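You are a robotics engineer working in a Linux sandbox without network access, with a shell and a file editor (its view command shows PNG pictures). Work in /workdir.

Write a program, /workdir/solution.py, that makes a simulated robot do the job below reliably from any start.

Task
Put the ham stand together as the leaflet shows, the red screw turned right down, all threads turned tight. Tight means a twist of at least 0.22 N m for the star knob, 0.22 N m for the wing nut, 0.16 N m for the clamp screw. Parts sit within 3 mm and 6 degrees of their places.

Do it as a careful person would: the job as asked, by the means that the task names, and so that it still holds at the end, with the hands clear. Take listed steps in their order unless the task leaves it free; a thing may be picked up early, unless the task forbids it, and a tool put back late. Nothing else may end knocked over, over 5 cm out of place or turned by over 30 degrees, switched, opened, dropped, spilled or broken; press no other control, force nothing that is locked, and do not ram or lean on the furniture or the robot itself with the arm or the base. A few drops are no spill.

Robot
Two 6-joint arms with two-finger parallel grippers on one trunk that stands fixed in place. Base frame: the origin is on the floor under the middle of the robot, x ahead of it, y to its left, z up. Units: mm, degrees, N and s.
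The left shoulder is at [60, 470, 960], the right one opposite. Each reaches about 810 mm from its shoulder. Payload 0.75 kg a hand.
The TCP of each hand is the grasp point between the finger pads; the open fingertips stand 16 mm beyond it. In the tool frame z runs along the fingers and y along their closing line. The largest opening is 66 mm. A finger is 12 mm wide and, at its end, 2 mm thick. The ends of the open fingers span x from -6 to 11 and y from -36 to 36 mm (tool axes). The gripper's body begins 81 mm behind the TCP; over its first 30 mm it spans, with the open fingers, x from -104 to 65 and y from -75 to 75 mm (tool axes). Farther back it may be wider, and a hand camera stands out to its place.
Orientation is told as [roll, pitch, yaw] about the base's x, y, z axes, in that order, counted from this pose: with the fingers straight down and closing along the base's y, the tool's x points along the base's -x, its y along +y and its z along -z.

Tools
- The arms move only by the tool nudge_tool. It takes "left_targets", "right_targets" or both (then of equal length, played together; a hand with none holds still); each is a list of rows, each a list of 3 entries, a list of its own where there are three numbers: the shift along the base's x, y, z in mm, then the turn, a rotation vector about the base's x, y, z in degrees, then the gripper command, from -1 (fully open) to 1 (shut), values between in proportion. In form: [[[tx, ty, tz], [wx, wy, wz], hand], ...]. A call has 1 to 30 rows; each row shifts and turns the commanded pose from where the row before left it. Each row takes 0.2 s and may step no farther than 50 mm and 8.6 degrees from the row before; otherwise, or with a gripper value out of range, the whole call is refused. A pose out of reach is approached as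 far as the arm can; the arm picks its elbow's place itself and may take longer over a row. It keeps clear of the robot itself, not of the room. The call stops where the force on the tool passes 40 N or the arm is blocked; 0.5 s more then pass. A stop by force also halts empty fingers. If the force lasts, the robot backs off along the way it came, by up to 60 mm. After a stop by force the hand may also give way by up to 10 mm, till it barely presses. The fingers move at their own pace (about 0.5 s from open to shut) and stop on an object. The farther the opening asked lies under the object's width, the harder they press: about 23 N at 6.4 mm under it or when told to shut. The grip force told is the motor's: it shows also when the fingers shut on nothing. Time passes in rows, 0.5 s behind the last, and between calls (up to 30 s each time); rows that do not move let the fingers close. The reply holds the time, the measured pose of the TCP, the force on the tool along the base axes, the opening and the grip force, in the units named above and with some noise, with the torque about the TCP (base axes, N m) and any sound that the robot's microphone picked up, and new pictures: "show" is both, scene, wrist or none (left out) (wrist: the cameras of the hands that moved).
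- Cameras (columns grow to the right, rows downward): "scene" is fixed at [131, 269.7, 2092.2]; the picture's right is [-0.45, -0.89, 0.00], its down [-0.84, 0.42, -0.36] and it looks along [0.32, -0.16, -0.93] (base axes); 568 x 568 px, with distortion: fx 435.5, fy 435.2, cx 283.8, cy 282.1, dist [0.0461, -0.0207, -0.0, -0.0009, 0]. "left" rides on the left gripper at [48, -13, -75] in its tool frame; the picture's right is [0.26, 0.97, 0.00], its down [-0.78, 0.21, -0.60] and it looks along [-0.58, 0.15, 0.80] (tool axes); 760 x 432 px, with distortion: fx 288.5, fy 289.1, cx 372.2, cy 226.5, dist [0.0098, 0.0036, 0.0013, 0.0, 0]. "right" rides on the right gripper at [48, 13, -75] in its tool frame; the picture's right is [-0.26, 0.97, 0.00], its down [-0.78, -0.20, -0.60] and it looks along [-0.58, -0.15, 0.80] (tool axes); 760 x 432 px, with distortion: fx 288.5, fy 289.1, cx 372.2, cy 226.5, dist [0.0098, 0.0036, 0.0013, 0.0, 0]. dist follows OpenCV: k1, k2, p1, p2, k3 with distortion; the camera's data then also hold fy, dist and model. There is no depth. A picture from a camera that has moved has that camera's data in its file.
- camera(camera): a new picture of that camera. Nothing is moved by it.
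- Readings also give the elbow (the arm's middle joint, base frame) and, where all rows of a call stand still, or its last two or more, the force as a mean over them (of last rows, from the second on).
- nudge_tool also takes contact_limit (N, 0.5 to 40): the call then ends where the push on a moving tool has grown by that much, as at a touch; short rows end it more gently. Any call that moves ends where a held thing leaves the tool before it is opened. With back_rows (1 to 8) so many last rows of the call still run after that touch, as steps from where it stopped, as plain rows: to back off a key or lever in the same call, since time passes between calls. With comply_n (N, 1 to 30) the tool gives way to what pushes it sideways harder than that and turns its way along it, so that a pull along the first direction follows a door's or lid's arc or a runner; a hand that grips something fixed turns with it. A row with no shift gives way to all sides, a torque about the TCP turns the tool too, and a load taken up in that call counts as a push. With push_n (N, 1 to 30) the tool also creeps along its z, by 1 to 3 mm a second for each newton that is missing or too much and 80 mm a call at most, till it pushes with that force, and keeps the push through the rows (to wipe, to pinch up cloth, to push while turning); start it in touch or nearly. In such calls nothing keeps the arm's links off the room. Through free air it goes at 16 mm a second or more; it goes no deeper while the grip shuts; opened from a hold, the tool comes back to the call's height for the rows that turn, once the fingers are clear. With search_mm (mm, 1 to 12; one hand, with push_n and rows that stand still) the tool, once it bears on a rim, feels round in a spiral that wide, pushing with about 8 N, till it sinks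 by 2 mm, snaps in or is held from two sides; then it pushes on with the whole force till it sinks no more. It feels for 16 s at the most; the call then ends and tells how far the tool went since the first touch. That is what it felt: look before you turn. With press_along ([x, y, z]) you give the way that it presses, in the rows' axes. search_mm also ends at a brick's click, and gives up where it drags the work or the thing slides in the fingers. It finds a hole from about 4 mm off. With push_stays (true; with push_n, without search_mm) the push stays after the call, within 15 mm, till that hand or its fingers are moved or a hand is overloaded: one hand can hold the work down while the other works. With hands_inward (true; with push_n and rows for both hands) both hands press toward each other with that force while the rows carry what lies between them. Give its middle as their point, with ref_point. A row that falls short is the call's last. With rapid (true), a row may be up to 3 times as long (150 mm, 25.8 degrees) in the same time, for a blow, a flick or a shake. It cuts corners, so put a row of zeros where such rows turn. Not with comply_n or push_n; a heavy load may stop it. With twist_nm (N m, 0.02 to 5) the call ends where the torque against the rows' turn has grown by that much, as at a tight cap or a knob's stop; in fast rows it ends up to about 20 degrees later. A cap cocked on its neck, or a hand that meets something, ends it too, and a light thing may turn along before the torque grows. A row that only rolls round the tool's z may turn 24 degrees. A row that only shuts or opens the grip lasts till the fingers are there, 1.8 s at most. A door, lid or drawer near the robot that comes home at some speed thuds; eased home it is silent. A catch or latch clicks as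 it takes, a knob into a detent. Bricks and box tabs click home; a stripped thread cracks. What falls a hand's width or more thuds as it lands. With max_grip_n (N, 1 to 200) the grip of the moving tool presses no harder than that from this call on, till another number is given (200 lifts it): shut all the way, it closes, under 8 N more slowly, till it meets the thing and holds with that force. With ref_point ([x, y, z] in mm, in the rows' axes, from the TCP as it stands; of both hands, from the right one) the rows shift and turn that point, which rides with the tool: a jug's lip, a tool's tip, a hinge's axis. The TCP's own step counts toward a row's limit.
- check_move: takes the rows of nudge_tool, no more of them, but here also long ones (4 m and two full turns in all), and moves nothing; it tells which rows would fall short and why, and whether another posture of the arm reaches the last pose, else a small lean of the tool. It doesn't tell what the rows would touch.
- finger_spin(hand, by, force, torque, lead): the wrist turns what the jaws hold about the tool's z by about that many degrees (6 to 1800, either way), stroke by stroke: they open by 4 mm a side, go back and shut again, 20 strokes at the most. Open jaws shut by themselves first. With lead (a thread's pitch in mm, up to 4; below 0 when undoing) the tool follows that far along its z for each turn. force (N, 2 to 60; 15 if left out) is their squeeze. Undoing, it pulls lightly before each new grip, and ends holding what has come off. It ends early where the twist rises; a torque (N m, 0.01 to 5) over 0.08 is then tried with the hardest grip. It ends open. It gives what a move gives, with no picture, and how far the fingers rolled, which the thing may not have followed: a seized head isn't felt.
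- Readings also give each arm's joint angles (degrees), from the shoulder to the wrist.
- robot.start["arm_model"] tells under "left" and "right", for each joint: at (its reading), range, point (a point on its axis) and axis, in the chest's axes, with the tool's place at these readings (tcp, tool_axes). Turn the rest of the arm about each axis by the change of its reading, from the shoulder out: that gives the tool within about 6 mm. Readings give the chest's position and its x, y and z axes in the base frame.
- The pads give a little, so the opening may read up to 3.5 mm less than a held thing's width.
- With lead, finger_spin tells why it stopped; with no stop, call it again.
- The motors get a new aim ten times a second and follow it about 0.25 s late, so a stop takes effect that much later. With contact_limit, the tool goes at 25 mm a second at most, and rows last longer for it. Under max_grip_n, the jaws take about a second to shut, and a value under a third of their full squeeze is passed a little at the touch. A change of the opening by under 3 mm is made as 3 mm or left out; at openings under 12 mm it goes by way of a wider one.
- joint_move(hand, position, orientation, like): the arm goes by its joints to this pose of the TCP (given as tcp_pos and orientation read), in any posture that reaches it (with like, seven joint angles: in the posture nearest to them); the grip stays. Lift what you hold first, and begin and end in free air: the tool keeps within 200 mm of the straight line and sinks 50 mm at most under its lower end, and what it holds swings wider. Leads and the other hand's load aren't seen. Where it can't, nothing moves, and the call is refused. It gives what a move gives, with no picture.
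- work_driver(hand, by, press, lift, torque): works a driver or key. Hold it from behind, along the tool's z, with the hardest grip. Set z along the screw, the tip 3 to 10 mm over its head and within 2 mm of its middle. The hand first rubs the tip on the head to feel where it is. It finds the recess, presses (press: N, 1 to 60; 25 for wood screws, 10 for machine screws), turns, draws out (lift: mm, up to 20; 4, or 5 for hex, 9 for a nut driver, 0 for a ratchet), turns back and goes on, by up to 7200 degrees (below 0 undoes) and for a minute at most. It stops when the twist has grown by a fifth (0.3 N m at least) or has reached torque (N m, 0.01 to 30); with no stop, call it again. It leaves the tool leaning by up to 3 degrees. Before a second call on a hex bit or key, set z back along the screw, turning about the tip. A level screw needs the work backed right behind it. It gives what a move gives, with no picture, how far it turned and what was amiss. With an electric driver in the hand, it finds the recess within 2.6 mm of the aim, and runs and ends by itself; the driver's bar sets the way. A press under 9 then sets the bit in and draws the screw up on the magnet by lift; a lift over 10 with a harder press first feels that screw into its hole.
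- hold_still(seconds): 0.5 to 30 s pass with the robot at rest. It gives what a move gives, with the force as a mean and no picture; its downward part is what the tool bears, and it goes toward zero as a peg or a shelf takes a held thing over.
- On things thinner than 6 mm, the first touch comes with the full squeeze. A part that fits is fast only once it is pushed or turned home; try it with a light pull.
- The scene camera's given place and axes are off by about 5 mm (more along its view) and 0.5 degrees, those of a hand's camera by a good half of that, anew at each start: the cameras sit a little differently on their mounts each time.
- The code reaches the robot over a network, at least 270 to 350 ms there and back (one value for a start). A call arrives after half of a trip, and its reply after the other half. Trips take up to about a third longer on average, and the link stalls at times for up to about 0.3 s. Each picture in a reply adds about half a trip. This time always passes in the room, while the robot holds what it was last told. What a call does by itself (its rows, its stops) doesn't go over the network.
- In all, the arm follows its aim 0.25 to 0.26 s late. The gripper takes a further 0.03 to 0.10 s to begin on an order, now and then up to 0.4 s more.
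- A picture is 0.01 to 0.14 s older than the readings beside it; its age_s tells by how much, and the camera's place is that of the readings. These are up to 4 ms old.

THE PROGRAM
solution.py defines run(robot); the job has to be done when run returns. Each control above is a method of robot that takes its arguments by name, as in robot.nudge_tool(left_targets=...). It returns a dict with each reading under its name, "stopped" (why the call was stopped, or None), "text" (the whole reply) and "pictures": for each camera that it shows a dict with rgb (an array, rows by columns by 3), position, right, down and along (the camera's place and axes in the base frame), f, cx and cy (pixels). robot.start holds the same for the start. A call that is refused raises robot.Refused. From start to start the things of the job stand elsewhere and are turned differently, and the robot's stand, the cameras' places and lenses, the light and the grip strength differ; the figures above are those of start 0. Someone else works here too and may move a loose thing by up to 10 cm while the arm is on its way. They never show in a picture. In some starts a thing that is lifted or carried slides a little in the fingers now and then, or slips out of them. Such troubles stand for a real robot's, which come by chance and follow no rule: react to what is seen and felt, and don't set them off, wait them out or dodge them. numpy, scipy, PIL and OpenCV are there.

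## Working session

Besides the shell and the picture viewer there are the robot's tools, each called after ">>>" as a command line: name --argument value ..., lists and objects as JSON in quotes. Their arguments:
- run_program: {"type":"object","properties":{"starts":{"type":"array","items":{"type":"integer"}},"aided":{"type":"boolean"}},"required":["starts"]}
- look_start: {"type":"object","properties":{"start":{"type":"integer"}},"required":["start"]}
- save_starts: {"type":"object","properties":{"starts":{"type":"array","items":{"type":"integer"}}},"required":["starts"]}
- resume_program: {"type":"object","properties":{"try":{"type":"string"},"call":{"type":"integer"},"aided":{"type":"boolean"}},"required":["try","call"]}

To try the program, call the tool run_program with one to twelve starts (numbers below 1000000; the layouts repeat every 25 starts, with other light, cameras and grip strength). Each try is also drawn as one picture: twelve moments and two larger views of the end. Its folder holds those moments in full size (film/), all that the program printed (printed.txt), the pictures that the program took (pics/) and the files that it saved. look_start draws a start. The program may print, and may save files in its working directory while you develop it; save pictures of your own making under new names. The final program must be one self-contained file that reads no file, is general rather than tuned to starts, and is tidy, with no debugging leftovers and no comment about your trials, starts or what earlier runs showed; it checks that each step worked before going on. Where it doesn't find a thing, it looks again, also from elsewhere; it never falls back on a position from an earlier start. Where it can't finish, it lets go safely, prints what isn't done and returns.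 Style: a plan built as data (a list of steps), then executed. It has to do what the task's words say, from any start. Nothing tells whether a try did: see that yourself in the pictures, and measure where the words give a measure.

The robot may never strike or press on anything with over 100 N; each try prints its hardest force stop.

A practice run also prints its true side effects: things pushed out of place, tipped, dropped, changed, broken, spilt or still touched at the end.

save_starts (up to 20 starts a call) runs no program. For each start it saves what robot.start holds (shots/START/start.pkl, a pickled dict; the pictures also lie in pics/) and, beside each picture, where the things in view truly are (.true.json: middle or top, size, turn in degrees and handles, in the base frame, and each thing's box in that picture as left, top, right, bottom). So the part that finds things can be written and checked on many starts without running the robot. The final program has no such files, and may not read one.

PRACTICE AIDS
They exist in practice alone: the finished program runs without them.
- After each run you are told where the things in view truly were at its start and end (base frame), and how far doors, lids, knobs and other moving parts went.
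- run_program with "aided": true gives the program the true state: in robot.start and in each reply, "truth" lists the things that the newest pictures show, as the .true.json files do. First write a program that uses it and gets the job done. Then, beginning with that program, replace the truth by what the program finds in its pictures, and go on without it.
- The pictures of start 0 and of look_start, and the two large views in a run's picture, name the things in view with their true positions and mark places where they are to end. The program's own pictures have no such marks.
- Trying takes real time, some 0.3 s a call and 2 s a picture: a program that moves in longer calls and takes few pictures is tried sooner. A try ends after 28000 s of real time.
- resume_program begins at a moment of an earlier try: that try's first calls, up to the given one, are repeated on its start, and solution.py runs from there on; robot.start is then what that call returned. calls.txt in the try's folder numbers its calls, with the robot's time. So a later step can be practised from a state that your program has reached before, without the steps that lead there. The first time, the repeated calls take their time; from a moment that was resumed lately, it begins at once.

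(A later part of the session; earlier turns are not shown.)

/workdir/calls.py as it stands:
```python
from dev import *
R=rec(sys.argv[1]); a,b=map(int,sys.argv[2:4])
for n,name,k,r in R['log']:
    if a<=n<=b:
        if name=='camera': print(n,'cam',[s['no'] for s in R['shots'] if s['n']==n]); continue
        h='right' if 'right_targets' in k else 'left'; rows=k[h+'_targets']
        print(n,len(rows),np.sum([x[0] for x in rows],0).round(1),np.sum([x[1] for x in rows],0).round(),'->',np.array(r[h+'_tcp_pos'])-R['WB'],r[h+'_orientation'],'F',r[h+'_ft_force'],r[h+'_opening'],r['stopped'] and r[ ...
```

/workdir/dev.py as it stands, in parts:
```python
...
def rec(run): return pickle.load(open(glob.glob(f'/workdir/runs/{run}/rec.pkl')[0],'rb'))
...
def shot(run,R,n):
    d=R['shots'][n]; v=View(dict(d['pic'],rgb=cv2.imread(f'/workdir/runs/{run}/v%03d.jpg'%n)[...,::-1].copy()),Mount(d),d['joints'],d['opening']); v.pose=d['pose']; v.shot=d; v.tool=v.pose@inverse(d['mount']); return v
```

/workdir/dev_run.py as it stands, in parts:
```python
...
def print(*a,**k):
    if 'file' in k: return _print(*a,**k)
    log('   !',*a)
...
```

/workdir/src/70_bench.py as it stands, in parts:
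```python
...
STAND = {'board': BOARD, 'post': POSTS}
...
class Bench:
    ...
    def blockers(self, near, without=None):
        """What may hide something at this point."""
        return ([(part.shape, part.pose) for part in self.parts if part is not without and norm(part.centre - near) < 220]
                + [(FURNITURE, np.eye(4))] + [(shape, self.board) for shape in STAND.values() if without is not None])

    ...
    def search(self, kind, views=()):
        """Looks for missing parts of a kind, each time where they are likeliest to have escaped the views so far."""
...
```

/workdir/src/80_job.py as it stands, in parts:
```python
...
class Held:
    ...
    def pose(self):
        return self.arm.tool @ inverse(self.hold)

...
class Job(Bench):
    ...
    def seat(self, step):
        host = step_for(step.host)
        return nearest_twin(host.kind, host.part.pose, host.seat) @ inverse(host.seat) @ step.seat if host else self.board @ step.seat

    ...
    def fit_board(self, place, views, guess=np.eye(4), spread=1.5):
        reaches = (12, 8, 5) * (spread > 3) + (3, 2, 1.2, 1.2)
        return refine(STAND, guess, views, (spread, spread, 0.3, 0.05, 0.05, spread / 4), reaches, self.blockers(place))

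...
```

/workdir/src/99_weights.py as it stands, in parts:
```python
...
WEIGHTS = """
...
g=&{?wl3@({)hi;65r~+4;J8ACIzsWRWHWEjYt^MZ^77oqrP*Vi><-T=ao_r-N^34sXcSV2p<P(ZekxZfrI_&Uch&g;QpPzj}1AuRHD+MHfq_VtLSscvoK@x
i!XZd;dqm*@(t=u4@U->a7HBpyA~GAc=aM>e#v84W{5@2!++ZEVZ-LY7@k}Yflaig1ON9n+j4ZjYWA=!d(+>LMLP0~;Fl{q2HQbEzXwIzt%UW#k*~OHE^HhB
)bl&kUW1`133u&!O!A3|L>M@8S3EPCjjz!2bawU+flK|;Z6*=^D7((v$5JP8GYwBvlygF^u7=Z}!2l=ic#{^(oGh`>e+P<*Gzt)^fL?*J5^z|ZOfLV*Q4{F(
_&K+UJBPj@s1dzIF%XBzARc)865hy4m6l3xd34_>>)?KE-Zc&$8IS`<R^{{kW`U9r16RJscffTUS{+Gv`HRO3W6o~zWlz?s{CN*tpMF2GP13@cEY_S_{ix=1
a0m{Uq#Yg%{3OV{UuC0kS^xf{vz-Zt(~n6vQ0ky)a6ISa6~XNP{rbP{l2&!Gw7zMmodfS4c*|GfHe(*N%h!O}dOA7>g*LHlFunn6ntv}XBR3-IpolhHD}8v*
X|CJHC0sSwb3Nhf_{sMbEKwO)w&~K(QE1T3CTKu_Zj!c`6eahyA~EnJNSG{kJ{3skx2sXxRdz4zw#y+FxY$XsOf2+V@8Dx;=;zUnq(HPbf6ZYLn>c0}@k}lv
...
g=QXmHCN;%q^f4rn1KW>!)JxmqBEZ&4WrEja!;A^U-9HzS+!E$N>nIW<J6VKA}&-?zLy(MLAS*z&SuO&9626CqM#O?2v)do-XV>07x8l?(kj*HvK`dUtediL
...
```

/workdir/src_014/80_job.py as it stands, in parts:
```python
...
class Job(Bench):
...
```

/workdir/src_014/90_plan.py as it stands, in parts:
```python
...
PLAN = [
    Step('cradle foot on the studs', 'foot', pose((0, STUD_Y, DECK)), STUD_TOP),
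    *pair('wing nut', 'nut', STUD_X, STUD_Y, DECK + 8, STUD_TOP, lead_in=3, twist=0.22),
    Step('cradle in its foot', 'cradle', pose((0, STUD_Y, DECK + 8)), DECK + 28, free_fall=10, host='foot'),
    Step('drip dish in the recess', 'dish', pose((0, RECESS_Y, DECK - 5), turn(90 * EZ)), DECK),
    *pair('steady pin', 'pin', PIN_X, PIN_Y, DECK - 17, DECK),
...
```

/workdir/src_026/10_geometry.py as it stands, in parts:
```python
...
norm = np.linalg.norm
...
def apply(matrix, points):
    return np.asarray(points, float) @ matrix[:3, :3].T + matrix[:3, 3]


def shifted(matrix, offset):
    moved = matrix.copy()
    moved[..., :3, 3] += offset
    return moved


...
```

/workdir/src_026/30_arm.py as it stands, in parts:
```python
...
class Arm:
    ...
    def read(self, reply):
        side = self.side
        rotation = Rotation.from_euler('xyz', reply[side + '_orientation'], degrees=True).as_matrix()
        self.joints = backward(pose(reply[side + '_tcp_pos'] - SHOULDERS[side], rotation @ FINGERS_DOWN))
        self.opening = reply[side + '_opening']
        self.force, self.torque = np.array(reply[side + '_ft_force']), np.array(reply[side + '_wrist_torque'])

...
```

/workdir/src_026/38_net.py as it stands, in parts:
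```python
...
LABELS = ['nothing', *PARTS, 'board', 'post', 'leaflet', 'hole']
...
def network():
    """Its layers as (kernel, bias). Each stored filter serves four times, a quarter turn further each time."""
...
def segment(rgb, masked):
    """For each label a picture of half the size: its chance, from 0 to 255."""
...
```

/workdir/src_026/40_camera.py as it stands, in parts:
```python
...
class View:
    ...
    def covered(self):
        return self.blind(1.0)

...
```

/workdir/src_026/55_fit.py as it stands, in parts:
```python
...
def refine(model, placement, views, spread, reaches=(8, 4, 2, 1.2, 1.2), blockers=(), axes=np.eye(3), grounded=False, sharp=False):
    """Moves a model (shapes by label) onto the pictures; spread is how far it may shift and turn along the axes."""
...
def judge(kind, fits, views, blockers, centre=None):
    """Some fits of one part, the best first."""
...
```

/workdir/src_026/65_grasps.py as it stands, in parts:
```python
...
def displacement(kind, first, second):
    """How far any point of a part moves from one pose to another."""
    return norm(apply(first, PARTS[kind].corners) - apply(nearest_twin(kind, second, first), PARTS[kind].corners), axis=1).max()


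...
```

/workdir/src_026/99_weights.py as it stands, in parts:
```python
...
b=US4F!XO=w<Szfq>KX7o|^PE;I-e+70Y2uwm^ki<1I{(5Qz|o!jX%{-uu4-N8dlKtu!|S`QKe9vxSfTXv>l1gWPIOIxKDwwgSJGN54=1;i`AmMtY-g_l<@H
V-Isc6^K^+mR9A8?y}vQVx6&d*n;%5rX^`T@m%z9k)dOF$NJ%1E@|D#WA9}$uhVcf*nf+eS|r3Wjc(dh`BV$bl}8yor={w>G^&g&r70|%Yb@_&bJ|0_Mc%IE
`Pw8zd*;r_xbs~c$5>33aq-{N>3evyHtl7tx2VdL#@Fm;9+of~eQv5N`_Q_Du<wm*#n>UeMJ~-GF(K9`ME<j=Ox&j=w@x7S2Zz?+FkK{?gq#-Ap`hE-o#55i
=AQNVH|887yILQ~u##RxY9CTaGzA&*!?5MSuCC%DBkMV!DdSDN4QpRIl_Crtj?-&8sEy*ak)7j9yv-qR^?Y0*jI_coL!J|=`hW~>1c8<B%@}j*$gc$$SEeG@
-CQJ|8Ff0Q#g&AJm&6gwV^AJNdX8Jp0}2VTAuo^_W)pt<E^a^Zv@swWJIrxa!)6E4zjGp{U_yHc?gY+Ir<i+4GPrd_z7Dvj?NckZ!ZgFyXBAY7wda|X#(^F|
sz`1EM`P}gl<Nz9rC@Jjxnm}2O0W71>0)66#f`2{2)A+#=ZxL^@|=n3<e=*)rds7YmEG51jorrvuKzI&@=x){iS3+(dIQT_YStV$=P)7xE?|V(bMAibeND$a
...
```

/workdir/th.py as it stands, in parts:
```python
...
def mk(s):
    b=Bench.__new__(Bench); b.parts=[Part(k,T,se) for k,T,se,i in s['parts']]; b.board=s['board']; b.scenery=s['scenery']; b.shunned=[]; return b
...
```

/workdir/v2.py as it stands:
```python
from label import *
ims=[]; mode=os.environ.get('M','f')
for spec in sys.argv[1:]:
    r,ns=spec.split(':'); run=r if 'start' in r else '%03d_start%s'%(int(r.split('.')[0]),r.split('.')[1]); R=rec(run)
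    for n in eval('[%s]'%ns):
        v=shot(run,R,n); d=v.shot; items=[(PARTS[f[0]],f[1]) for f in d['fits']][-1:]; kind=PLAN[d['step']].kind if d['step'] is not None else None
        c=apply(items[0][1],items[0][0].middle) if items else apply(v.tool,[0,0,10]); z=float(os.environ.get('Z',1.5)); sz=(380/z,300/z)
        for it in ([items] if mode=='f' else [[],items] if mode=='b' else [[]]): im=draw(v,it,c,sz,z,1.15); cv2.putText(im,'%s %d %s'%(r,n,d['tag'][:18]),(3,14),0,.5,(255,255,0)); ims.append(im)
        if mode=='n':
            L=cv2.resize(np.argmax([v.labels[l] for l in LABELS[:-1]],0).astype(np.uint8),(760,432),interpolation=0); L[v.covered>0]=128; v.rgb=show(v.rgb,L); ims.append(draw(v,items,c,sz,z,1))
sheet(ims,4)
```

```bash
cd /workdir; grep -n "def shot" -A8 dev.py; cat > q.py <<'E'
from th import *
import re
W7=WEIGHTS; W6=re.search(r'"""(.*)"""',open('src_026/99_weights.py').read(),re.S).group(1)
import dev
def load(W):
    dev.WEIGHTS=W; dev.network.cache_clear(); return dev.network()
N6,N7=load(W6),load(W7); NS=[((a[0]+b[0])/2,(a[1]+b[1])/2) for a,b in zip(N6,N7)]
def seg(N,rgb,m): dev.network=lambda:N; return np.float32(list(dev.segment(rgb,m).values()))
def variants(v):
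    a=seg(N7,v.rgb,v.covered); f=seg(N7,v.rgb[:,::-1],v.covered[:,::-1])[...,::-1]
    h=seg(N7,cv2.resize(v.rgb,None,fx=.5,fy=.5,interpolation=cv2.INTER_AREA),cv2.dilate(v.covered,np.ones((2,2)))[1::2,1::2]); h=np.array([cv2.resize(x,None,fx=2,fy=2) for x in h])
    return dict(n6=seg(N6,v.rgb,v.covered),n7=a,soup=seg(NS,v.rgb,v.covered),flip=(a+f)/2,half=h,mix=(a+h)/2)
for run,kind,nos in (('027_start319','yoke',(334,345,601,336,337,338,339,340)),('027_start321','board',(386,387,395,396,405,406,415,416)),('027_start313','board',(419,420,385,386))):
    R=rec(run)
    for no in nos:
        v=shot(run,R,no); b=mk(R['shots'][334 if kind=='yoke' else no]); out=[]
        for name,L in variants(v).items():
            v.__dict__['labels']=v.__dict__['first_labels']=dict(zip(LABELS,np.uint8(np.ascontiguousarray(L))))
            if kind=='yoke':
                p=[p for p in b.parts if p.kind==kind][0]; bl=b.blockers(p.centre,p)
                f=refine({kind:p.shape},p.pose,[v],(5,5,3,8,8,12),(6,3,2,1.2,1.2),bl,grounded=True); judge(kind,[f],[v],bl); out.append('%s %.2f/%.2f'%(name,f.share,f.overlap))
            else:
                pl=PLAN[int(R['shots'][no]['step'])].seat[:3,3]; f=Job.fit_board(b,pl,[v]); out.append('%s %.2f'%(name,f.share))
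        if kind=='yoke':
            f=refine({kind:p.shape},p.pose,[v],(5,5,3,8,8,12),(4,2.5,1.5,1.2),bl,grounded=True,sharp=True); g=refine({kind:p.shape},shifted(p.pose,(-40,30,8)),[v],(5,5,3,8,8,12),(4,2.5,1.5,1.2),bl,grounded=True,sharp=True)
            out.append('sharp %.2f moved %.1f wrong %.2f d %.0f'%(f.share,displacement(kind,p.pose,f.pose),g.share,norm(v.pose[:3,3]-p.centre)))
        else: out.append('len %.0f'%f.length)
        print(run[-3:],no,*out,flush=True)
E
time timeout 200 python q.py
```

```text
67:def shot(run,R,n):
68-    d=R['shots'][n]; v=View(dict(d['pic'],rgb=cv2.imread(f'/workdir/runs/{run}/v%03d.jpg'%n)[...,::-1].copy()),Mount(d),d['joints'],d['opening']); v.pose=d['pose']; v.shot=d; v.tool=v.pose@inverse(d['mount']); return v
319 334 n6 0.24/0.32 n7 0.37/0.46 soup 0.42/0.34 flip 0.24/0.44 half 0.28/0.50 mix 0.37/0.48 sharp 0.73 moved 3.4 wrong 0.26 d 120
319 345 n6 0.26/0.41 n7 0.27/0.47 soup 0.35/0.34 flip 0.22/0.48 half 0.37/0.56 mix 0.27/0.51 sharp 0.74 moved 3.2 wrong 0.28 d 116
319 601 n6 0.29/0.26 n7 0.33/0.42 soup 0.32/0.37 flip 0.41/0.41 half 0.21/0.36 mix 0.36/0.37 sharp 0.88 moved 3.5 wrong 0.32 d 138
319 336 n6 0.00/0.04 n7 0.00/0.03 soup 0.17/0.02 flip 0.00/0.03 half 0.25/0.22 mix 0.00/0.14 sharp 0.70 moved 4.1 wrong 0.23 d 318
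319 337 n6 0.38/0.28 n7 0.35/0.33 soup 0.20/0.29 flip 0.23/0.29 half 0.12/0.22 mix 0.21/0.27 sharp 0.76 moved 4.5 wrong 0.24 d 190
319 338 n6 0.66/0.72 n7 0.74/0.76 soup 0.76/0.69 flip 0.84/0.73 half 0.23/0.40 mix 0.61/0.57 sharp 0.60 moved 3.3 wrong 0.23 d 201
319 339 n6 0.27/0.33 n7 0.29/0.27 soup 0.35/0.42 flip 0.29/0.31 half 0.32/0.36 mix 0.27/0.30 sharp 0.66 moved 3.5 wrong 0.39 d 133
319 340 n6 0.18/0.17 n7 0.06/0.18 soup 0.06/0.21 flip 0.11/0.20 half 0.17/0.29 mix 0.16/0.14 sharp 0.73 moved 4.5 wrong 0.16 d 174
321 386 n6 0.00 n7 0.00 soup 0.00 flip 0.00 half 0.00 mix 0.00 len 0
321 387 n6 0.10 n7 0.16 soup 0.15 flip 0.14 half 0.05 mix 0.06 len 230
321 395 n6 0.47 n7 0.38 soup 0.49 flip 0.44 half 0.31 mix 0.40 len 451
321 396 n6 0.23 n7 0.28 soup 0.30 flip 0.26 half 0.08 mix 0.16 len 292
321 405 n6 0.60 n7 0.70 soup 0.73 flip 0.73 half 0.62 mix 0.68 len 367
321 406 n6 0.35 n7 0.35 soup 0.37 flip 0.36 half 0.25 mix 0.33 len 664
321 415 n6 0.28 n7 0.31 soup 0.30 flip 0.31 half 0.23 mix 0.29 len 1300
321 416 n6 0.59 n7 0.60 soup 0.60 flip 0.60 half 0.57 mix 0.59 len 610
313 419 n6 0.00 n7 0.00 soup 0.00 flip 0.00 half 0.00 mix 0.00 len 0
313 420 n6 0.27 n7 0.29 soup 0.30 flip 0.24 half 0.42 mix 0.31 len 489
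313 385 n6 0.00 n7 0.00 soup 0.00 flip 0.00 half 0.00 mix 0.00 len 0
313 386 n6 0.17 n7 0.12 soup 0.00 flip 0.00 half 0.00 mix 0.00 len 147
real	0m12.561s
user	0m11.968s
sys	0m0.690s
```

```bash
cd /workdir && OPENBLAS_NUM_THREADS=1 python calls.py 027_start307 369 387 | cut -c1-170; sed -n '/STEP 5 /,/STEP 7 /p' runs/027_start319/log.txt | grep "board\|enter\|confirm\|lower" | cut -c1-120 | awk 'NR<8 || NR>44';  sed -n '/STEP 3 /,/STEP 7 /p' runs/027_start321/log.txt | grep "board\|enter\|confirm\|pick\|lower" | cut -c1-110
```

```text
369 6 [ 26.3   3.6 -26.1] [-1.  0. -1.] -> [  37.6 -139.9   74.2] [12.6, -37.8, 3.2] F [-5.9, -3.9, -1.5] 25.8 
370 1 [ -1.3  -0.2 -18.7] [-0.  1.  0.] -> [  39.6 -138.2   68.1] [13.7, -38.0, 2.8] F [0.1, 0.7, 6.8] 25.8 
371 5 [-2.6  5.4  7. ] [ 15.   7. -26.] -> [  40.8 -140.9   67.9] [24.7, -30.7, -22.0] F [1.4, 1.4, 1.3] 16.0 stopped in row 5 (ri
372 1 [0 0 0] [0 0 0] -> [  40.8 -140.9   67.9] [24.6, -30.7, -21.9] F [1.4, 1.0, 0.6] 16.0 
373 1 [ -5.2   3.7 -13.9] [ 2.  2. -4.] -> [  40.5 -141.1   67.8] [26.2, -29.7, -26.4] F [2.4, 0.8, 3.1] 16.2 
374 1 [0.8 0.8 3.3] [ 2.  0. -3.] -> [  40.2 -141.4   67.8] [27.3, -28.4, -30.2] F [-1.8, -2.7, 1.2] 16.2 
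375 22 [  6.4 -41.3  20.1] [-11. -33. 102.] -> [  40.4 -176.4   80.7] [-12.2, -50.0, 99.3] F [-7.8, -1.7, 0.6] 26.2 
376 cam [80]
377 11 [-15.4  10.9  21.7] [ -2.  23. -41.] -> [  28.7 -166.1   90.9] [15.3, -39.9, 37.4] F [6.8, 2.8, 0.1] 26.2 
378 6 [ 15.5  22.6 -28.9] [-0.  1. -1.] -> [  46.9 -151.7   76.5] [14.4, -40.0, 36.7] F [-6.4, -5.1, 0.4] 26.0 
379 1 [ -6.9   6.1 -12.3] [-0.  1.  1.] -> [  47.1 -149.8   75.5] [15.6, -40.9, 35.3] F [5.1, -0.9, 8.7] 25.8 
380 1 [-5.3  3.8 -5.6] [1. 2. 0.] -> [  47.3 -150.2   74.7] [18.1, -41.0, 33.6] F [7.5, -0.2, 8.6] 25.6 
381 1 [-5.3  3.7 -5.2] [1. 2. 0.] -> [  47.3 -150.3   73.9] [20.6, -41.1, 31.7] F [9.5, -0.7, 9.5] 25.4 
382 1 [-5.9  3.4 -5.1] [1. 2. 1.] -> [  46.9 -151.1   72.9] [23.3, -41.0, 29.9] F [15.3, 1.7, 9.2] 25.0 
383 1 [-5.   3.3  0.8] [1. 1. 1.] -> [  45.9 -152.1   72.8] [24.7, -40.8, 29.3] F [13.6, 0.5, 7.5] 24.8 
384 1 [-4.   3.7  1.9] [1. 1. 1.] -> [  45.9 -152.7   72.3] [26.4, -40.9, 28.4] F [17.9, 1.0, 7.9] 24.8 
385 1 [-3.9  3.9  2.3] [1. 1. 1.] -> [  37.  -150.5   70.9] [28.0, -39.4, 29.2] F [7.8, -4.1, 7.2] 25.2 
386 6 [ -4.8 -24.5  37.5] [-8. -7. -1.] -> [  15.1 -153.6   81.4] [15.5, -37.7, 38.4] F [9.9, 2.7, 0.9] 25.6 
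387 cam [81]
[984 2136]   board [-0.3 -1.1  0.1]  yaw 0.18
[1004 2170]   board [-0.2 -0.7 -0. ]  yaw -0.17
[1026 2205]   enter False calls 22 tilt 32 off (0.6 -0.9 -2.9|0 -0 0) F [0.7 0.5 3.2]
[1031 2211]   board [-0.4 -1.   0.1]  yaw 0.10
[1047 2235]   enter True calls 16 tilt 25 off (-0.9 0.9 -3.5|0 0 -0) F [0.4 0.4 5.5]
[1052 2244]   lower False fall 0.00 z 88 88 88 87
[1057 2251]   board [-0.5 -1.   0.1]  yaw 0.10
[1773 3475]   lower True fall 0.00 z 79 79
[1781 3488]   board [-2.1  1.8  0.1]  yaw -0.34
[1781 3488]   confirm v280 True 0.77/0.81 (0.7 0.2 0.5|1 0 0) 
[1786 3498]   board [-2.4  0.6 -0.3]  yaw -0.11
[1806 3542]   board [-2.6  1.  -0.4]  yaw -0.01
[1813 3553]   enter True calls 7 tilt 65 off (-0.8 0.8 -4.3|3 2 -1) F [0.4 3.1 2.3]
[1816 3556]   lower True fall 0.00 z 71 69
[1825 3581]   board [-1.6  1.2  0. ]  yaw -0.21
[1830 3594]   board [-1.6  1.6  0.6]  yaw -0.20
[1830 3594]   confirm v291 True 0.73/0.59 (0.6 -1.3 1.0|-1 -1 0) 
[729 1575]    ! board checked from afar (1.3 4.5 2.2|0 0 -0)
[729 1575]   board [-0.3  0.4 -0.9]  yaw -0.04 (-0.8 -143.6 31.7|-0 0 -0)
[734 1586]   pick right at [  71. -483.   39.] cost 0.6 pinch 0 tilt 46 hold (-2.5 0.0 37.0|0 135 0)
[750 1610]   board [ 0.2  1.9 -1.9]  yaw 0.08 (-1.1 -141.3 30.1|0 0 0)
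[771 1643]   enter False calls 21 tilt 49 off (-0.1 -1.8 2.5|0 -1 -1) F [0.9 1.8 7.5]
[776 1648]   board [ 0.2  2.  -1.9]  yaw 0.09 (-1.2 -141.2 30.1|0 0 0)
[798 1683]   enter False calls 22 tilt 50 off (-0.8 -1.0 2.8|1 0 -1) F [1.7 0.2 6.9]
[803 1688]   board [ 0.1  2.1 -2. ]  yaw 0.10 (-1.1 -141.1 30.1|0 0 0)
[820 1717]   enter False calls 17 tilt 49 off (-0.9 -0.2 2.8|1 0 -1) F [1.8 1.9 8.1]
[837 1750]   pick right at [ -78. -268.   39.] cost 0.2 pinch 0 tilt 45 hold (6.0 0.0 33.5|-0 -135 -0)
[848 1766]   board [1.8 0.3 0.1]  yaw -0.11 (-0.7 -145.1 32.8|-0 0 -0)
[867 1796]   enter False calls 19 tilt 44 off (1.0 1.0 0.6|-0 0 -0) F [3.7 2.6 6.2]
[872 1802]   board [1.8 0.3 0.1]  yaw -0.18 (-0.7 -145.1 32.8|-0 0 -1)
[889 1831]   enter False calls 17 tilt 45 off (1.6 0.3 1.8|-1 -0 -1) F [1.9 2.4 6.9]
[894 1837]   board [1.8 0.2 0.1]  yaw -0.18 (-0.7 -145.1 32.8|-0 0 -1)
[906 1855]   enter True calls 12 tilt 45 off (0.6 -3.4 -3.8|-1 -0 0) F [5.2 3.  3. ]
[910 1861]   lower True fall 0.00 z 82 78 78
[924 1894]    ! board checked from afar (-2.1 -4.1 -1.0|-0 0 -0)
[924 1894]   board [-0.4 -0.8 -0.7]  yaw 0.06 (-1.1 -143.8 32.3|0 0 -0)
[924 1894]   confirm v162 True 0.64/0.87 (-0.7 0.6 1.1|0 0 -1) 
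[931 1917]   board [ 1.4  1.4 -0.5]  yaw -0.24
[938 1938]   pick right at [ 176. -464.    8.] cost 6.8 pinch 2 tilt 37 hold (54.0 -5.6 24.4|-106 106 36)
[953 1960]   board [ 1.2  0.3 -0.6]  yaw -0.25
[966 1982]   enter True calls 13 tilt 36 off (1.6 -2.3 -6.7|-2 -0 0) F [-0.3  2.   4.4]
[968 1984]   lower True fall 0.00 z 58
[977 2009]   board [ 0.9  1.2 -0.1]  yaw -0.10
[977 2009]   confirm v171 True 0.84/0.94 (-1.3 0.4 -0.7|1 -0 1) 
[991 2041]    ! board checked from afar (2.7 -2.9 0.7|0 -0 1)
[991 2041]   board [0. 0. 0.]  yaw 0.00
[998 2064]   pick right at [  76. -272.   44.] cost 0.9 pinch 0 tilt 45 hold (-2.5 0.0 52.0|0 135 0)
[1017 2092]   board [-0.5 -3.9 -0.4]  yaw 0.42
[1037 2124]   enter False calls 20 tilt 48 off (-5.1 -0.1 -2.0|1 1 -1) F [3.1 5.4 9.8]
[1042 2130]   board [-0.2 -4.  -0.4]  yaw 0.24
[1064 2165]   enter False calls 22 tilt 44 off (-4.6 1.5 -3.2|1 1 -1) F [3.2 3.5 5.7]
[1069 2171]   board [0. 0. 0.]  yaw 0.00
[1079 2186]   enter True calls 10 tilt 41 off (1.5 0.4 -3.6|0 -0 0) F [-0.5 -0.5  4.8]
[1084 2194]   lower False fall 0.00 z 90 90 90 90
[1103 2237]   pick right at [ -0. -53.  40.] cost 4.1 pinch 0 tilt 50 hold (-5.6 0.0 57.4|0 142 0)
[1121 2264]   board [0. 0. 0.]  yaw 0.00
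[1143 2298]   enter False calls 22 tilt 37 off (-1.6 -1.2 -3.1|-0 0 -0) F [2.4 2.4 5.1]
[1148 2304]   board [ 0.4 -3.9 -0.5]  yaw 0.14
[1152 2313]   enter True calls 4 tilt 37 off (1.5 -0.2 -3.6|-0 -0 -0) F [-2.8 -0.6 -0.6]
[1156 2319]   lower True fall 0.00 z 86 83 83
[1164 2335]   board [-0.6 -2.8 -0.5]  yaw 0.55
[1164 2335]   confirm v198 True 0.83/0.79 (1.4 -0.9 -0.0|0 0 0) 
[1175 2357]    ! board checked from afar (-0.0 0.0 -0.0|0 0 0)
[1175 2357]   board [0. 0. 0.]  yaw 0.00
[1180 2367]   pick right at [  74. -330.   45.] cost 0.1 pinch 0 tilt 67 hold (-4.6 0.0 50.6|0 113 0)
[1192 2387]   board [0.5 0.5 1.9]  yaw 0.10
[1214 2422]   enter False calls 22 tilt 63 off (-2.7 0.5 -0.7|3 1 -2) F [ 0.4 -1.1  6.1]
[1219 2427]   board [0.5 0.5 2.5]  yaw 0.02
[1241 2461]   enter False calls 22 tilt 62 off (-3.5 0.6 -1.1|2 0 -1) F [ 0.3 -0.5  6.4]
[1246 2467]   board [ 0.4 -1.3  2.2]  yaw 0.13
[1258 2484]   enter True calls 12 tilt 48 off (-0.6 -0.9 -5.0|1 1 -1) F [1.8 1.1 1.2]
[1261 2488]   lower True fall 0.00 z 90 88
[1275 2514]    ! board checked from afar (-0.0 0.0 -0.0|0 0 0)
[1275 2514]   board [ 3.1 -0.6  0.8]  yaw 0.15
[1275 2514]   confirm v217 True 0.72/0.74 (2.0 -2.2 1.2|1 -1 -0) 
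```

```bash
cd /workdir && rm -f view/*.png; OPENBLAS_NUM_THREADS=1 Z=2.5 M=b python v2.py 27.319:188,190,194,202,213,223 | tail -3; ls view
```

```text
a.png
```

View /workdir/view/a.png

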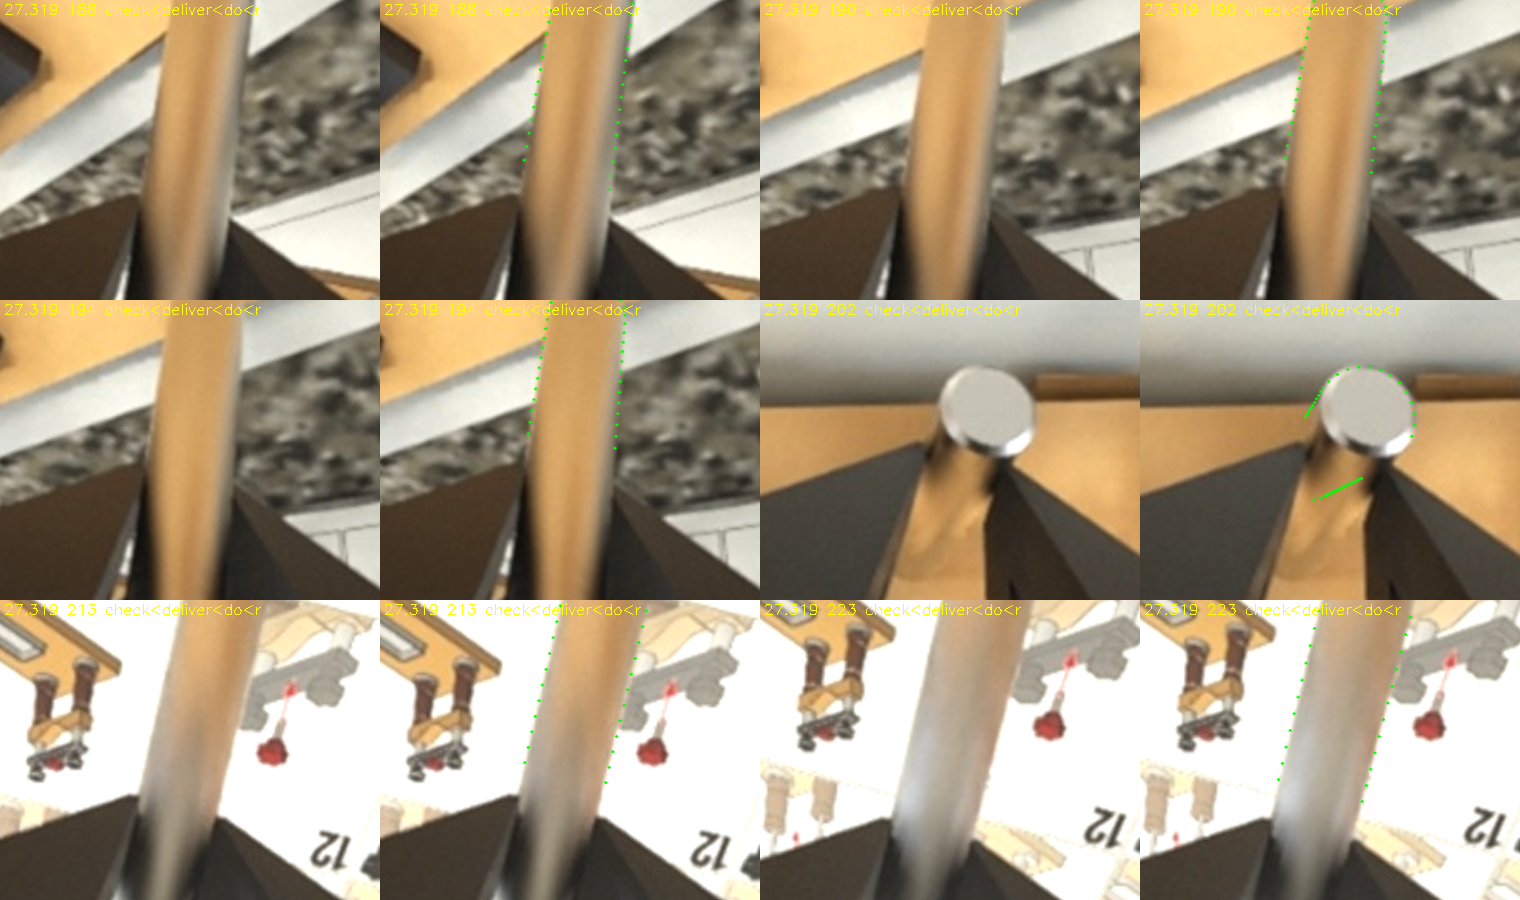

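```bash
cd /workdir && cat > q.py <<'E'
from th import *
# board fits per view: by labels, and by edges
for run,pl,nos in (('027_start319',(55,-62,16),(183,184,188,190,194,202,213,223,279,280)),('027_start321',(0,-145,33),(0,)),('027_start321',(55,-62,16),(0,))):
    R=rec(run); pl=np.array(pl,float)
    if nos==(0,): nos=[s['no'] for s in R['shots'] if (700<s['n']<830 if pl[0]==0 else 978<s['n']<1070)]
    for no in nos:
        s=R['shots'][no]; v=shot(run,R,no); b=mk(s); f=Job.fit_board(b,pl,[v],spread=4)
        g=refine(STAND,f.pose,[v],(4,4,.3,.05,.05,1),(3,2,1.2,1.2),b.blockers(pl),sharp=True)
        print(run[-3:],no,s['n'],s['side'],s['tag'][8:32],'eye',(v.pose[:3,3]-pl).round(),'lab',(apply(f.pose,pl)-pl).round(1),'%.2f len %.0f'%(f.share,f.length),'sharp',(apply(g.pose,pl)-pl).round(1),'%.2f'%g.share)
E
OPENBLAS_NUM_THREADS=2 python q.py; head -12 runs/027_start321/log.txt | cut -c1-200
```

```text
319 183 982 left looks_at<study_seat<do<r eye [-65.  31. 104.] lab [-0.4 -0.7  0.2] 0.85 len 301 sharp [-0.4 -0.7  0.2] 0.78
319 184 984 left looks_at<study_seat<do<r eye [20. 86. 80.] lab [-0.  -1.1  0.1] 0.81 len 312 sharp [ 0.  -1.   0.2] 0.87
319 188 1004 left liver<do<run<<module><_r eye [-49.  65. 134.] lab [-1.5  1.4 -0.2] 0.74 len 320 sharp [-1.5  1.2 -0.3] 0.64
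319 190 1031 left liver<do<run<<module><_r eye [-61.  45. 144.] lab [-1.9  1.6  0. ] 0.91 len 248 sharp [-2.   1.4 -0. ] 0.72
319 194 1082 left liver<do<run<<module><_r eye [-62.  42. 135.] lab [-1.8  1.6 -0.1] 0.91 len 255 sharp [-1.9  1.4 -0.1] 0.67
319 202 1143 left liver<do<run<<module><_r eye [-17.  16. 182.] lab [-2.8  1.2 -0.1] 0.81 len 398 sharp [-2.9  1.  -0.3] 0.78
319 213 1243 left liver<do<run<<module><_r eye [-103.   16.   90.] lab [-4.   0.2 -0. ] 0.53 len 179 sharp [-3.   0.7 -0. ] 0.71
319 223 1343 left liver<do<run<<module><_r eye [-103.   13.   80.] lab [-3.3 -0.5 -0. ] 0.90 len 132 sharp [-2.6 -0.3 -0. ] 0.66
319 279 1779 left looks_at<confirm<do<run< eye [-75.  58. 103.] lab [-1.8  1.9 -0.1] 0.89 len 258 sharp [-1.9  1.7 -0.1] 0.83
319 280 1781 left looks_at<confirm<do<run< eye [ 27.  66. 127.] lab [-2.9 -0.2 -0.3] 0.64 len 353 sharp [-2.2  0.7 -0. ] 0.58
321 128 710 right looks_at<confirm<do<run< eye [-51. -79. 110.] lab [-2.5 -1.1 -0.1] 0.77 len 1491 sharp [-2.3 -0.7 -0.3] 0.70
321 129 712 right looks_at<confirm<do<run< eye [-124.    4.  108.] lab [-1.2  2.6  1.2] 0.78 len 510 sharp [-1.4  2.9  1.3] 0.70
321 130 714 right looks_at<follow_board<co eye [-189.   17.  146.] lab [0.1 3.1 1.9] 0.66 len 1027 sharp [-0.3  3.2  2.1] 0.50
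321 131 716 right looks_at<follow_board<co eye [ -91. -157.   96.] lab [-1.2  1.7  0.3] 0.61 len 1343 sharp [-0.8  2.9  0.5] 0.59
321 132 718 right looks_at<follow_board<co eye [-18.  28. 239.] lab [-1.9 -3.   0.2] 0.77 len 1085 sharp [-1.8 -2.5 -0.3] 0.74
321 133 721 right looks_at<study_seat<do<r eye [ 18.   0. 135.] lab [-0.2 -5.3 -1. ] 0.84 len 458 sharp [-0.6 -4.5 -2. ] 0.79
321 134 723 right looks_at<study_seat<do<r eye [ 17. -87.  89.] lab [-1.8 -5.7 -2.4] 0.69 len 1345 sharp [-1.7 -5.3 -2.8] 0.68
321 135 725 right looks_at<follow_board<st eye [  -8. -155.  134.] lab [-1.8 -7.  -1.2] 0.70 len 1488 sharp [-1.6 -5.8 -1.6] 0.62
321 136 727 right looks_at<follow_board<st eye [-138.  -10.  192.] lab [-0.5 -0.9 -0.4] 0.82 len 878 sharp [ 0.3 -0.7 -0.7] 0.54
321 137 729 right looks_at<follow_board<st eye [-190.  165.   82.] lab [-4.1  1.6 -0.6] 0.79 len 466 sharp [-3.5  1.4 -1.1] 0.72
321 138 731 right looks_at<approach<take<d eye [   1. -269.   69.] lab [0. 0. 0.] 0.00 len 0 sharp [0. 0. 0.] 0.00
321 139 734 right <take<do<run<<module><_r eye [  81. -211.   64.] lab [0. 0. 0.] 0.00 len 0 sharp [0. 0. 0.] 0.00
321 140 746 right ke<do<run<<module><_run_ eye [  83. -240.   60.] lab [0. 0. 0.] 0.00 len 0 sharp [0. 0. 0.] 0.00
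321 141 748 right liver<do<run<<module><_r eye [-98.  15. 106.] lab [ 5.1  3.1 -0.1] 0.63 len 416 sharp [4.9 3.5 0. ] 0.66
321 142 750 right liver<do<run<<module><_r eye [-107.   14.  104.] lab [5.2 3.6 0.1] 0.75 len 368 sharp [5.5 3.6 0.4] 0.64
321 143 774 right liver<do<run<<module><_r eye [-108.   13.  105.] lab [5.7 3.  0. ] 0.73 len 377 sharp [5.8 3.6 0.2] 0.64
321 144 776 right liver<do<run<<module><_r eye [-106.   13.  101.] lab [5.  3.5 0.1] 0.67 len 354 sharp [5.3 3.8 0.3] 0.60
321 145 801 right liver<do<run<<module><_r eye [-108.   15.  103.] lab [6.3 2.9 0.1] 0.73 len 386 sharp [6.  3.2 0.3] 0.61
321 146 803 right liver<do<run<<module><_r eye [-105.   11.  103.] lab [4.4 3.6 0.2] 0.71 len 351 sharp [4.3 4.1 0.5] 0.65
321 147 823 right liver<do<run<<module><_r eye [-106.   13.   99.] lab [6.2 2.9 0.1] 0.75 len 403 sharp [5.9 3.4 0.3] 0.61
321 148 825 right liver<do<run<<module><_r eye [-172.  -82.   48.] lab [20.3 10.9  0.8] 0.45 len 178 sharp [23.2 11.   1. ] 0.57
321 172 983 right looks_at<study_seat<do<r eye [-67. -58. 124.] lab [-4.1 -3.2 -0.6] 0.69 len 298 sharp [-3.7 -3.  -1. ] 0.62
321 173 985 right looks_at<study_seat<do<r eye [-125.   41.   62.] lab [-5.8  1.4 -0.2] 0.85 len 238 sharp [-5.   5.  -0.5] 0.56
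321 174 987 right looks_at<follow_board<st eye [-270.   87.   96.] lab [-3.3  1.1  0.6] 0.58 len 755 sharp [-4.3  0.7  0.9] 0.58
321 175 989 right looks_at<follow_board<st eye [-172.  -85.  198.] lab [-1.4 -1.2  0.1] 0.71 len 817 sharp [-1.5 -1.   0.3] 0.65
321 176 991 right looks_at<follow_board<st eye [ -66. -179.  157.] lab [-3.1 -5.4 -0.7] 0.56 len 1211 sharp [-2.8 -5.  -1.2] 0.63
321 177 993 right looks_at<approach<take<d eye [ -19. -300.  102.] lab [-0.  -4.2  0.4] 0.60 len 535 sharp [-0.1 -4.4  0.9] 0.59
321 178 996 right <take<do<run<<module><_r eye [ -87. -143.  101.] lab [0. 0. 0.] 0.00 len 0 sharp [0. 0. 0.] 0.00
321 179 998 right <take<do<run<<module><_r eye [   7. -339.   98.] lab [-0.7 -6.5 -0.6] 0.47 len 398 sharp [-2.2 -4.3 -0.5] 0.64
321 180 1015 right ke<do<run<<module><_run_ eye [   9. -308.   98.] lab [ 0.1 -5.8 -0.4] 0.55 len 370 sharp [-1.9 -4.7 -0.5] 0.59
321 181 1017 right liver<do<run<<module><_r eye [-99.  13. 106.] lab [-0.8 -2.5  0. ] 0.44 len 206 sharp [ 0.8 -3.3  0.1] 0.67
321 182 1040 right liver<do<run<<module><_r eye [-104.    9.  101.] lab [-0.1 -2.9  0.1] 0.58 len 274 sharp [ 0.2 -2.8  0. ] 0.76
321 183 1042 right liver<do<run<<module><_r eye [-98.  14. 110.] lab [-0.4 -3.3  0. ] 0.86 len 258 sharp [ 1.  -3.3  0.1] 0.51
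321 184 1067 right liver<do<run<<module><_r eye [-102.    9.  107.] lab [-0.2 -3.4 -0.1] 0.64 len 296 sharp [ 0.7 -3.5 -0. ] 0.69
321 185 1069 right liver<do<run<<module><_r eye [-98. -11. 114.] lab [-0.1 -4.   0.2] 0.95 len 340 sharp [ 0.8 -3.9  0.2] 0.52
[79 198] spot 24 views; odd [] missing []
[80 201] CHECKPOINT next [0] cpu 36 mem 334
[80 201] STEP 0 cradle foot on the studs
[90 222]    ! board checked from afar (2.3 3.3 -0.1|0 -0 0)
[90 222]   board [ 0.4 -0.1 -0.5]  yaw -0.25
[92 228]   locate v41 True moved 6.6 0.44/0.63 
[96 242]   locate v42 True moved 6.9 0.66/0.81 
[96 242]   pick right at [ -27. -476.   23.] cost 0.1 pinch 0 tilt 45 hold (-2.5 0.0 26.0|0 135 0)
[105 254]   hold v43 open 23.8/24.0 shift(tool) [0.  0.6 0.8] [-0.  0.  1.] 0.93/0.79 
[107 261]   hold v44 open 23.8/24.0 shift(tool) [ 0.1  0.1 -0. ] [ 0. -0. -0.] 0.94/0.84 
[107 261]   board [ 0.7 -0.4  0.2]  yaw -0.47
[129 295]   enter False calls 22 tilt 42 off (-2.3 1.6 1.4|2 2 0) F [ 4.3  1.  10. ]
```

```bash
cd /workdir && wc -l src/*.py && cat src/00_head.py && cat src/95_run.py && cat src/90_plan.py
```

```text
    16 src/00_head.py
   168 src/10_geometry.py
   133 src/20_shapes.py
   251 src/30_arm.py
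   150 src/35_room.py
    59 src/38_net.py
   236 src/40_camera.py
   181 src/55_fit.py
    62 src/60_routes.py
   311 src/65_grasps.py
   259 src/70_bench.py
   652 src/80_job.py
    61 src/90_plan.py
    14 src/95_run.py
  1503 src/99_weights.py
  4056 total
import base64
import copy
import io
import itertools
import lzma
from contextlib import contextmanager, suppress
from dataclasses import dataclass, field
from functools import cache, cached_property

import cv2
import numpy as np
from scipy.linalg import block_diag
from scipy.spatial import ConvexHull
from scipy.spatial.transform import Rotation
from scipy.special import expit, softmax



def run(robot):
    job, left = Job(robot), PLAN + LOOSE_FITS
    try:
        job.survey()
        while left:
            job.do(left[0])
            left.pop(0)
    except (Trouble, GiveUp, robot.Refused) as trouble:
        print('Giving up:', trouble)
    with suppress(Trouble, robot.Refused):
        job.stand_down()
    print('Not done: ' + ', '.join(dict.fromkeys(step.name for step in left)) if left else 'The ham stand is put together.')


# ---------------------------------------------------------------------------------------------
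# The job, in the leaflet's order.
# ---------------------------------------------------------------------------------------------
@dataclass(eq=False)
class Step:
    name: str
    kind: str
    seat: np.ndarray        # the part's pose on the board when it is home, or when its thread is about to bite
    entry: float            # the height at which its underside meets the post or hole
    free_fall: float = 0    # from how high over its seat it may be left to slide home
    travel: float = 0       # for a thread: how far it is to be screwed down
    twist: float = 0        # for a thread: the twist that makes it tight, N m
    host: str = None        # the part that has its hole, if that is not in the board
    spread: float = 0       # how far to either side of its middle it has to find its way in
    shallow: bool = False   # whether it can seem to be in while an edge still lies on the rim
    part: Part = None       # the part that is taken for it

    @property
    def depth(self):
        return self.entry - self.seat[2, 3]

    @property
    def home(self):
        return shifted(self.seat, -self.travel * EZ)

    def accepts(self, offset):
        """Whether a part with this pose in the seat's frame is home, or on its thread."""
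        shape, offset = PARTS[self.kind], nearest_twin(self.kind, offset, np.eye(4))
        *aside, up = apply(offset, shape.middle) - shape.middle
        if self.twist:
            has_bitten = up < -1.5
            return norm(aside) < 4 and -self.travel - 4 < up < self.depth + 0.5 and angle(offset[:3, 2], EZ) < (25 if has_bitten else 9)
        most_aside, most_up, most_turned = (2.5, 1.6, 3) if self.shallow else (4, 2.8, 9)
        return norm(aside) < most_aside and -6 < up < most_up and norm(turn_vector(offset)) < most_turned


def pair(name, kind, x, y, z, entry, **more):
    return [Step(f'{side} {name}', kind, pose((sign * x, y, z)), entry, **more) for side, sign in (('far', 1), ('near', -1))]


PLAN = [
    Step('cradle foot on the studs', 'foot', pose((0, STUD_Y, DECK)), STUD_TOP, spread=STUD_X),
    *pair('wing nut', 'nut', STUD_X, STUD_Y, DECK + 15.5, STUD_TOP, travel=7.5, twist=0.22),
    Step('cradle in its foot', 'cradle', pose((0, STUD_Y, DECK + 8)), DECK + 28, free_fall=10, host='foot'),
    Step('drip dish in the recess', 'dish', pose((0, RECESS_Y, DECK - 5), turn(90 * EZ)), DECK, spread=40, shallow=True),
    *pair('steady pin', 'pin', PIN_X, PIN_Y, DECK - 17, DECK),
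    *pair('foot ring', 'ring', ROD_X, ROD_Y, DECK, ROD_TOP, free_fall=65),
    *pair('column', 'column', ROD_X, ROD_Y, DECK + 10, ROD_TOP, free_fall=50),
    Step('yoke on the columns', 'yoke', pose((0, ROD_Y, DECK + 90)), ROD_TOP, free_fall=35, spread=ROD_X),
    *pair('spacer sleeve', 'sleeve', ROD_X, ROD_Y, DECK + 118, ROD_TOP, free_fall=25),
    Step('clamp bar', 'bar', pose((0, ROD_Y, DECK + 148)), ROD_TOP, free_fall=10, spread=ROD_X),
    *pair('star knob', 'knob', ROD_X, ROD_Y, DECK + 166.5, ROD_TOP, travel=6.5, twist=0.22),
    Step('red clamp screw', 'screw', pose((0, ROD_Y, DECK + 143)), DECK + 160, free_fall=6, travel=7.5, twist=0.16, host='bar'),
]
LOOSE_FITS = [step for step in PLAN if step.kind in ('cradle', 'dish', 'pin')]     # looked at once more at the end


def step_for(kind):
    return next((step for step in PLAN if step.kind == kind), None)
```

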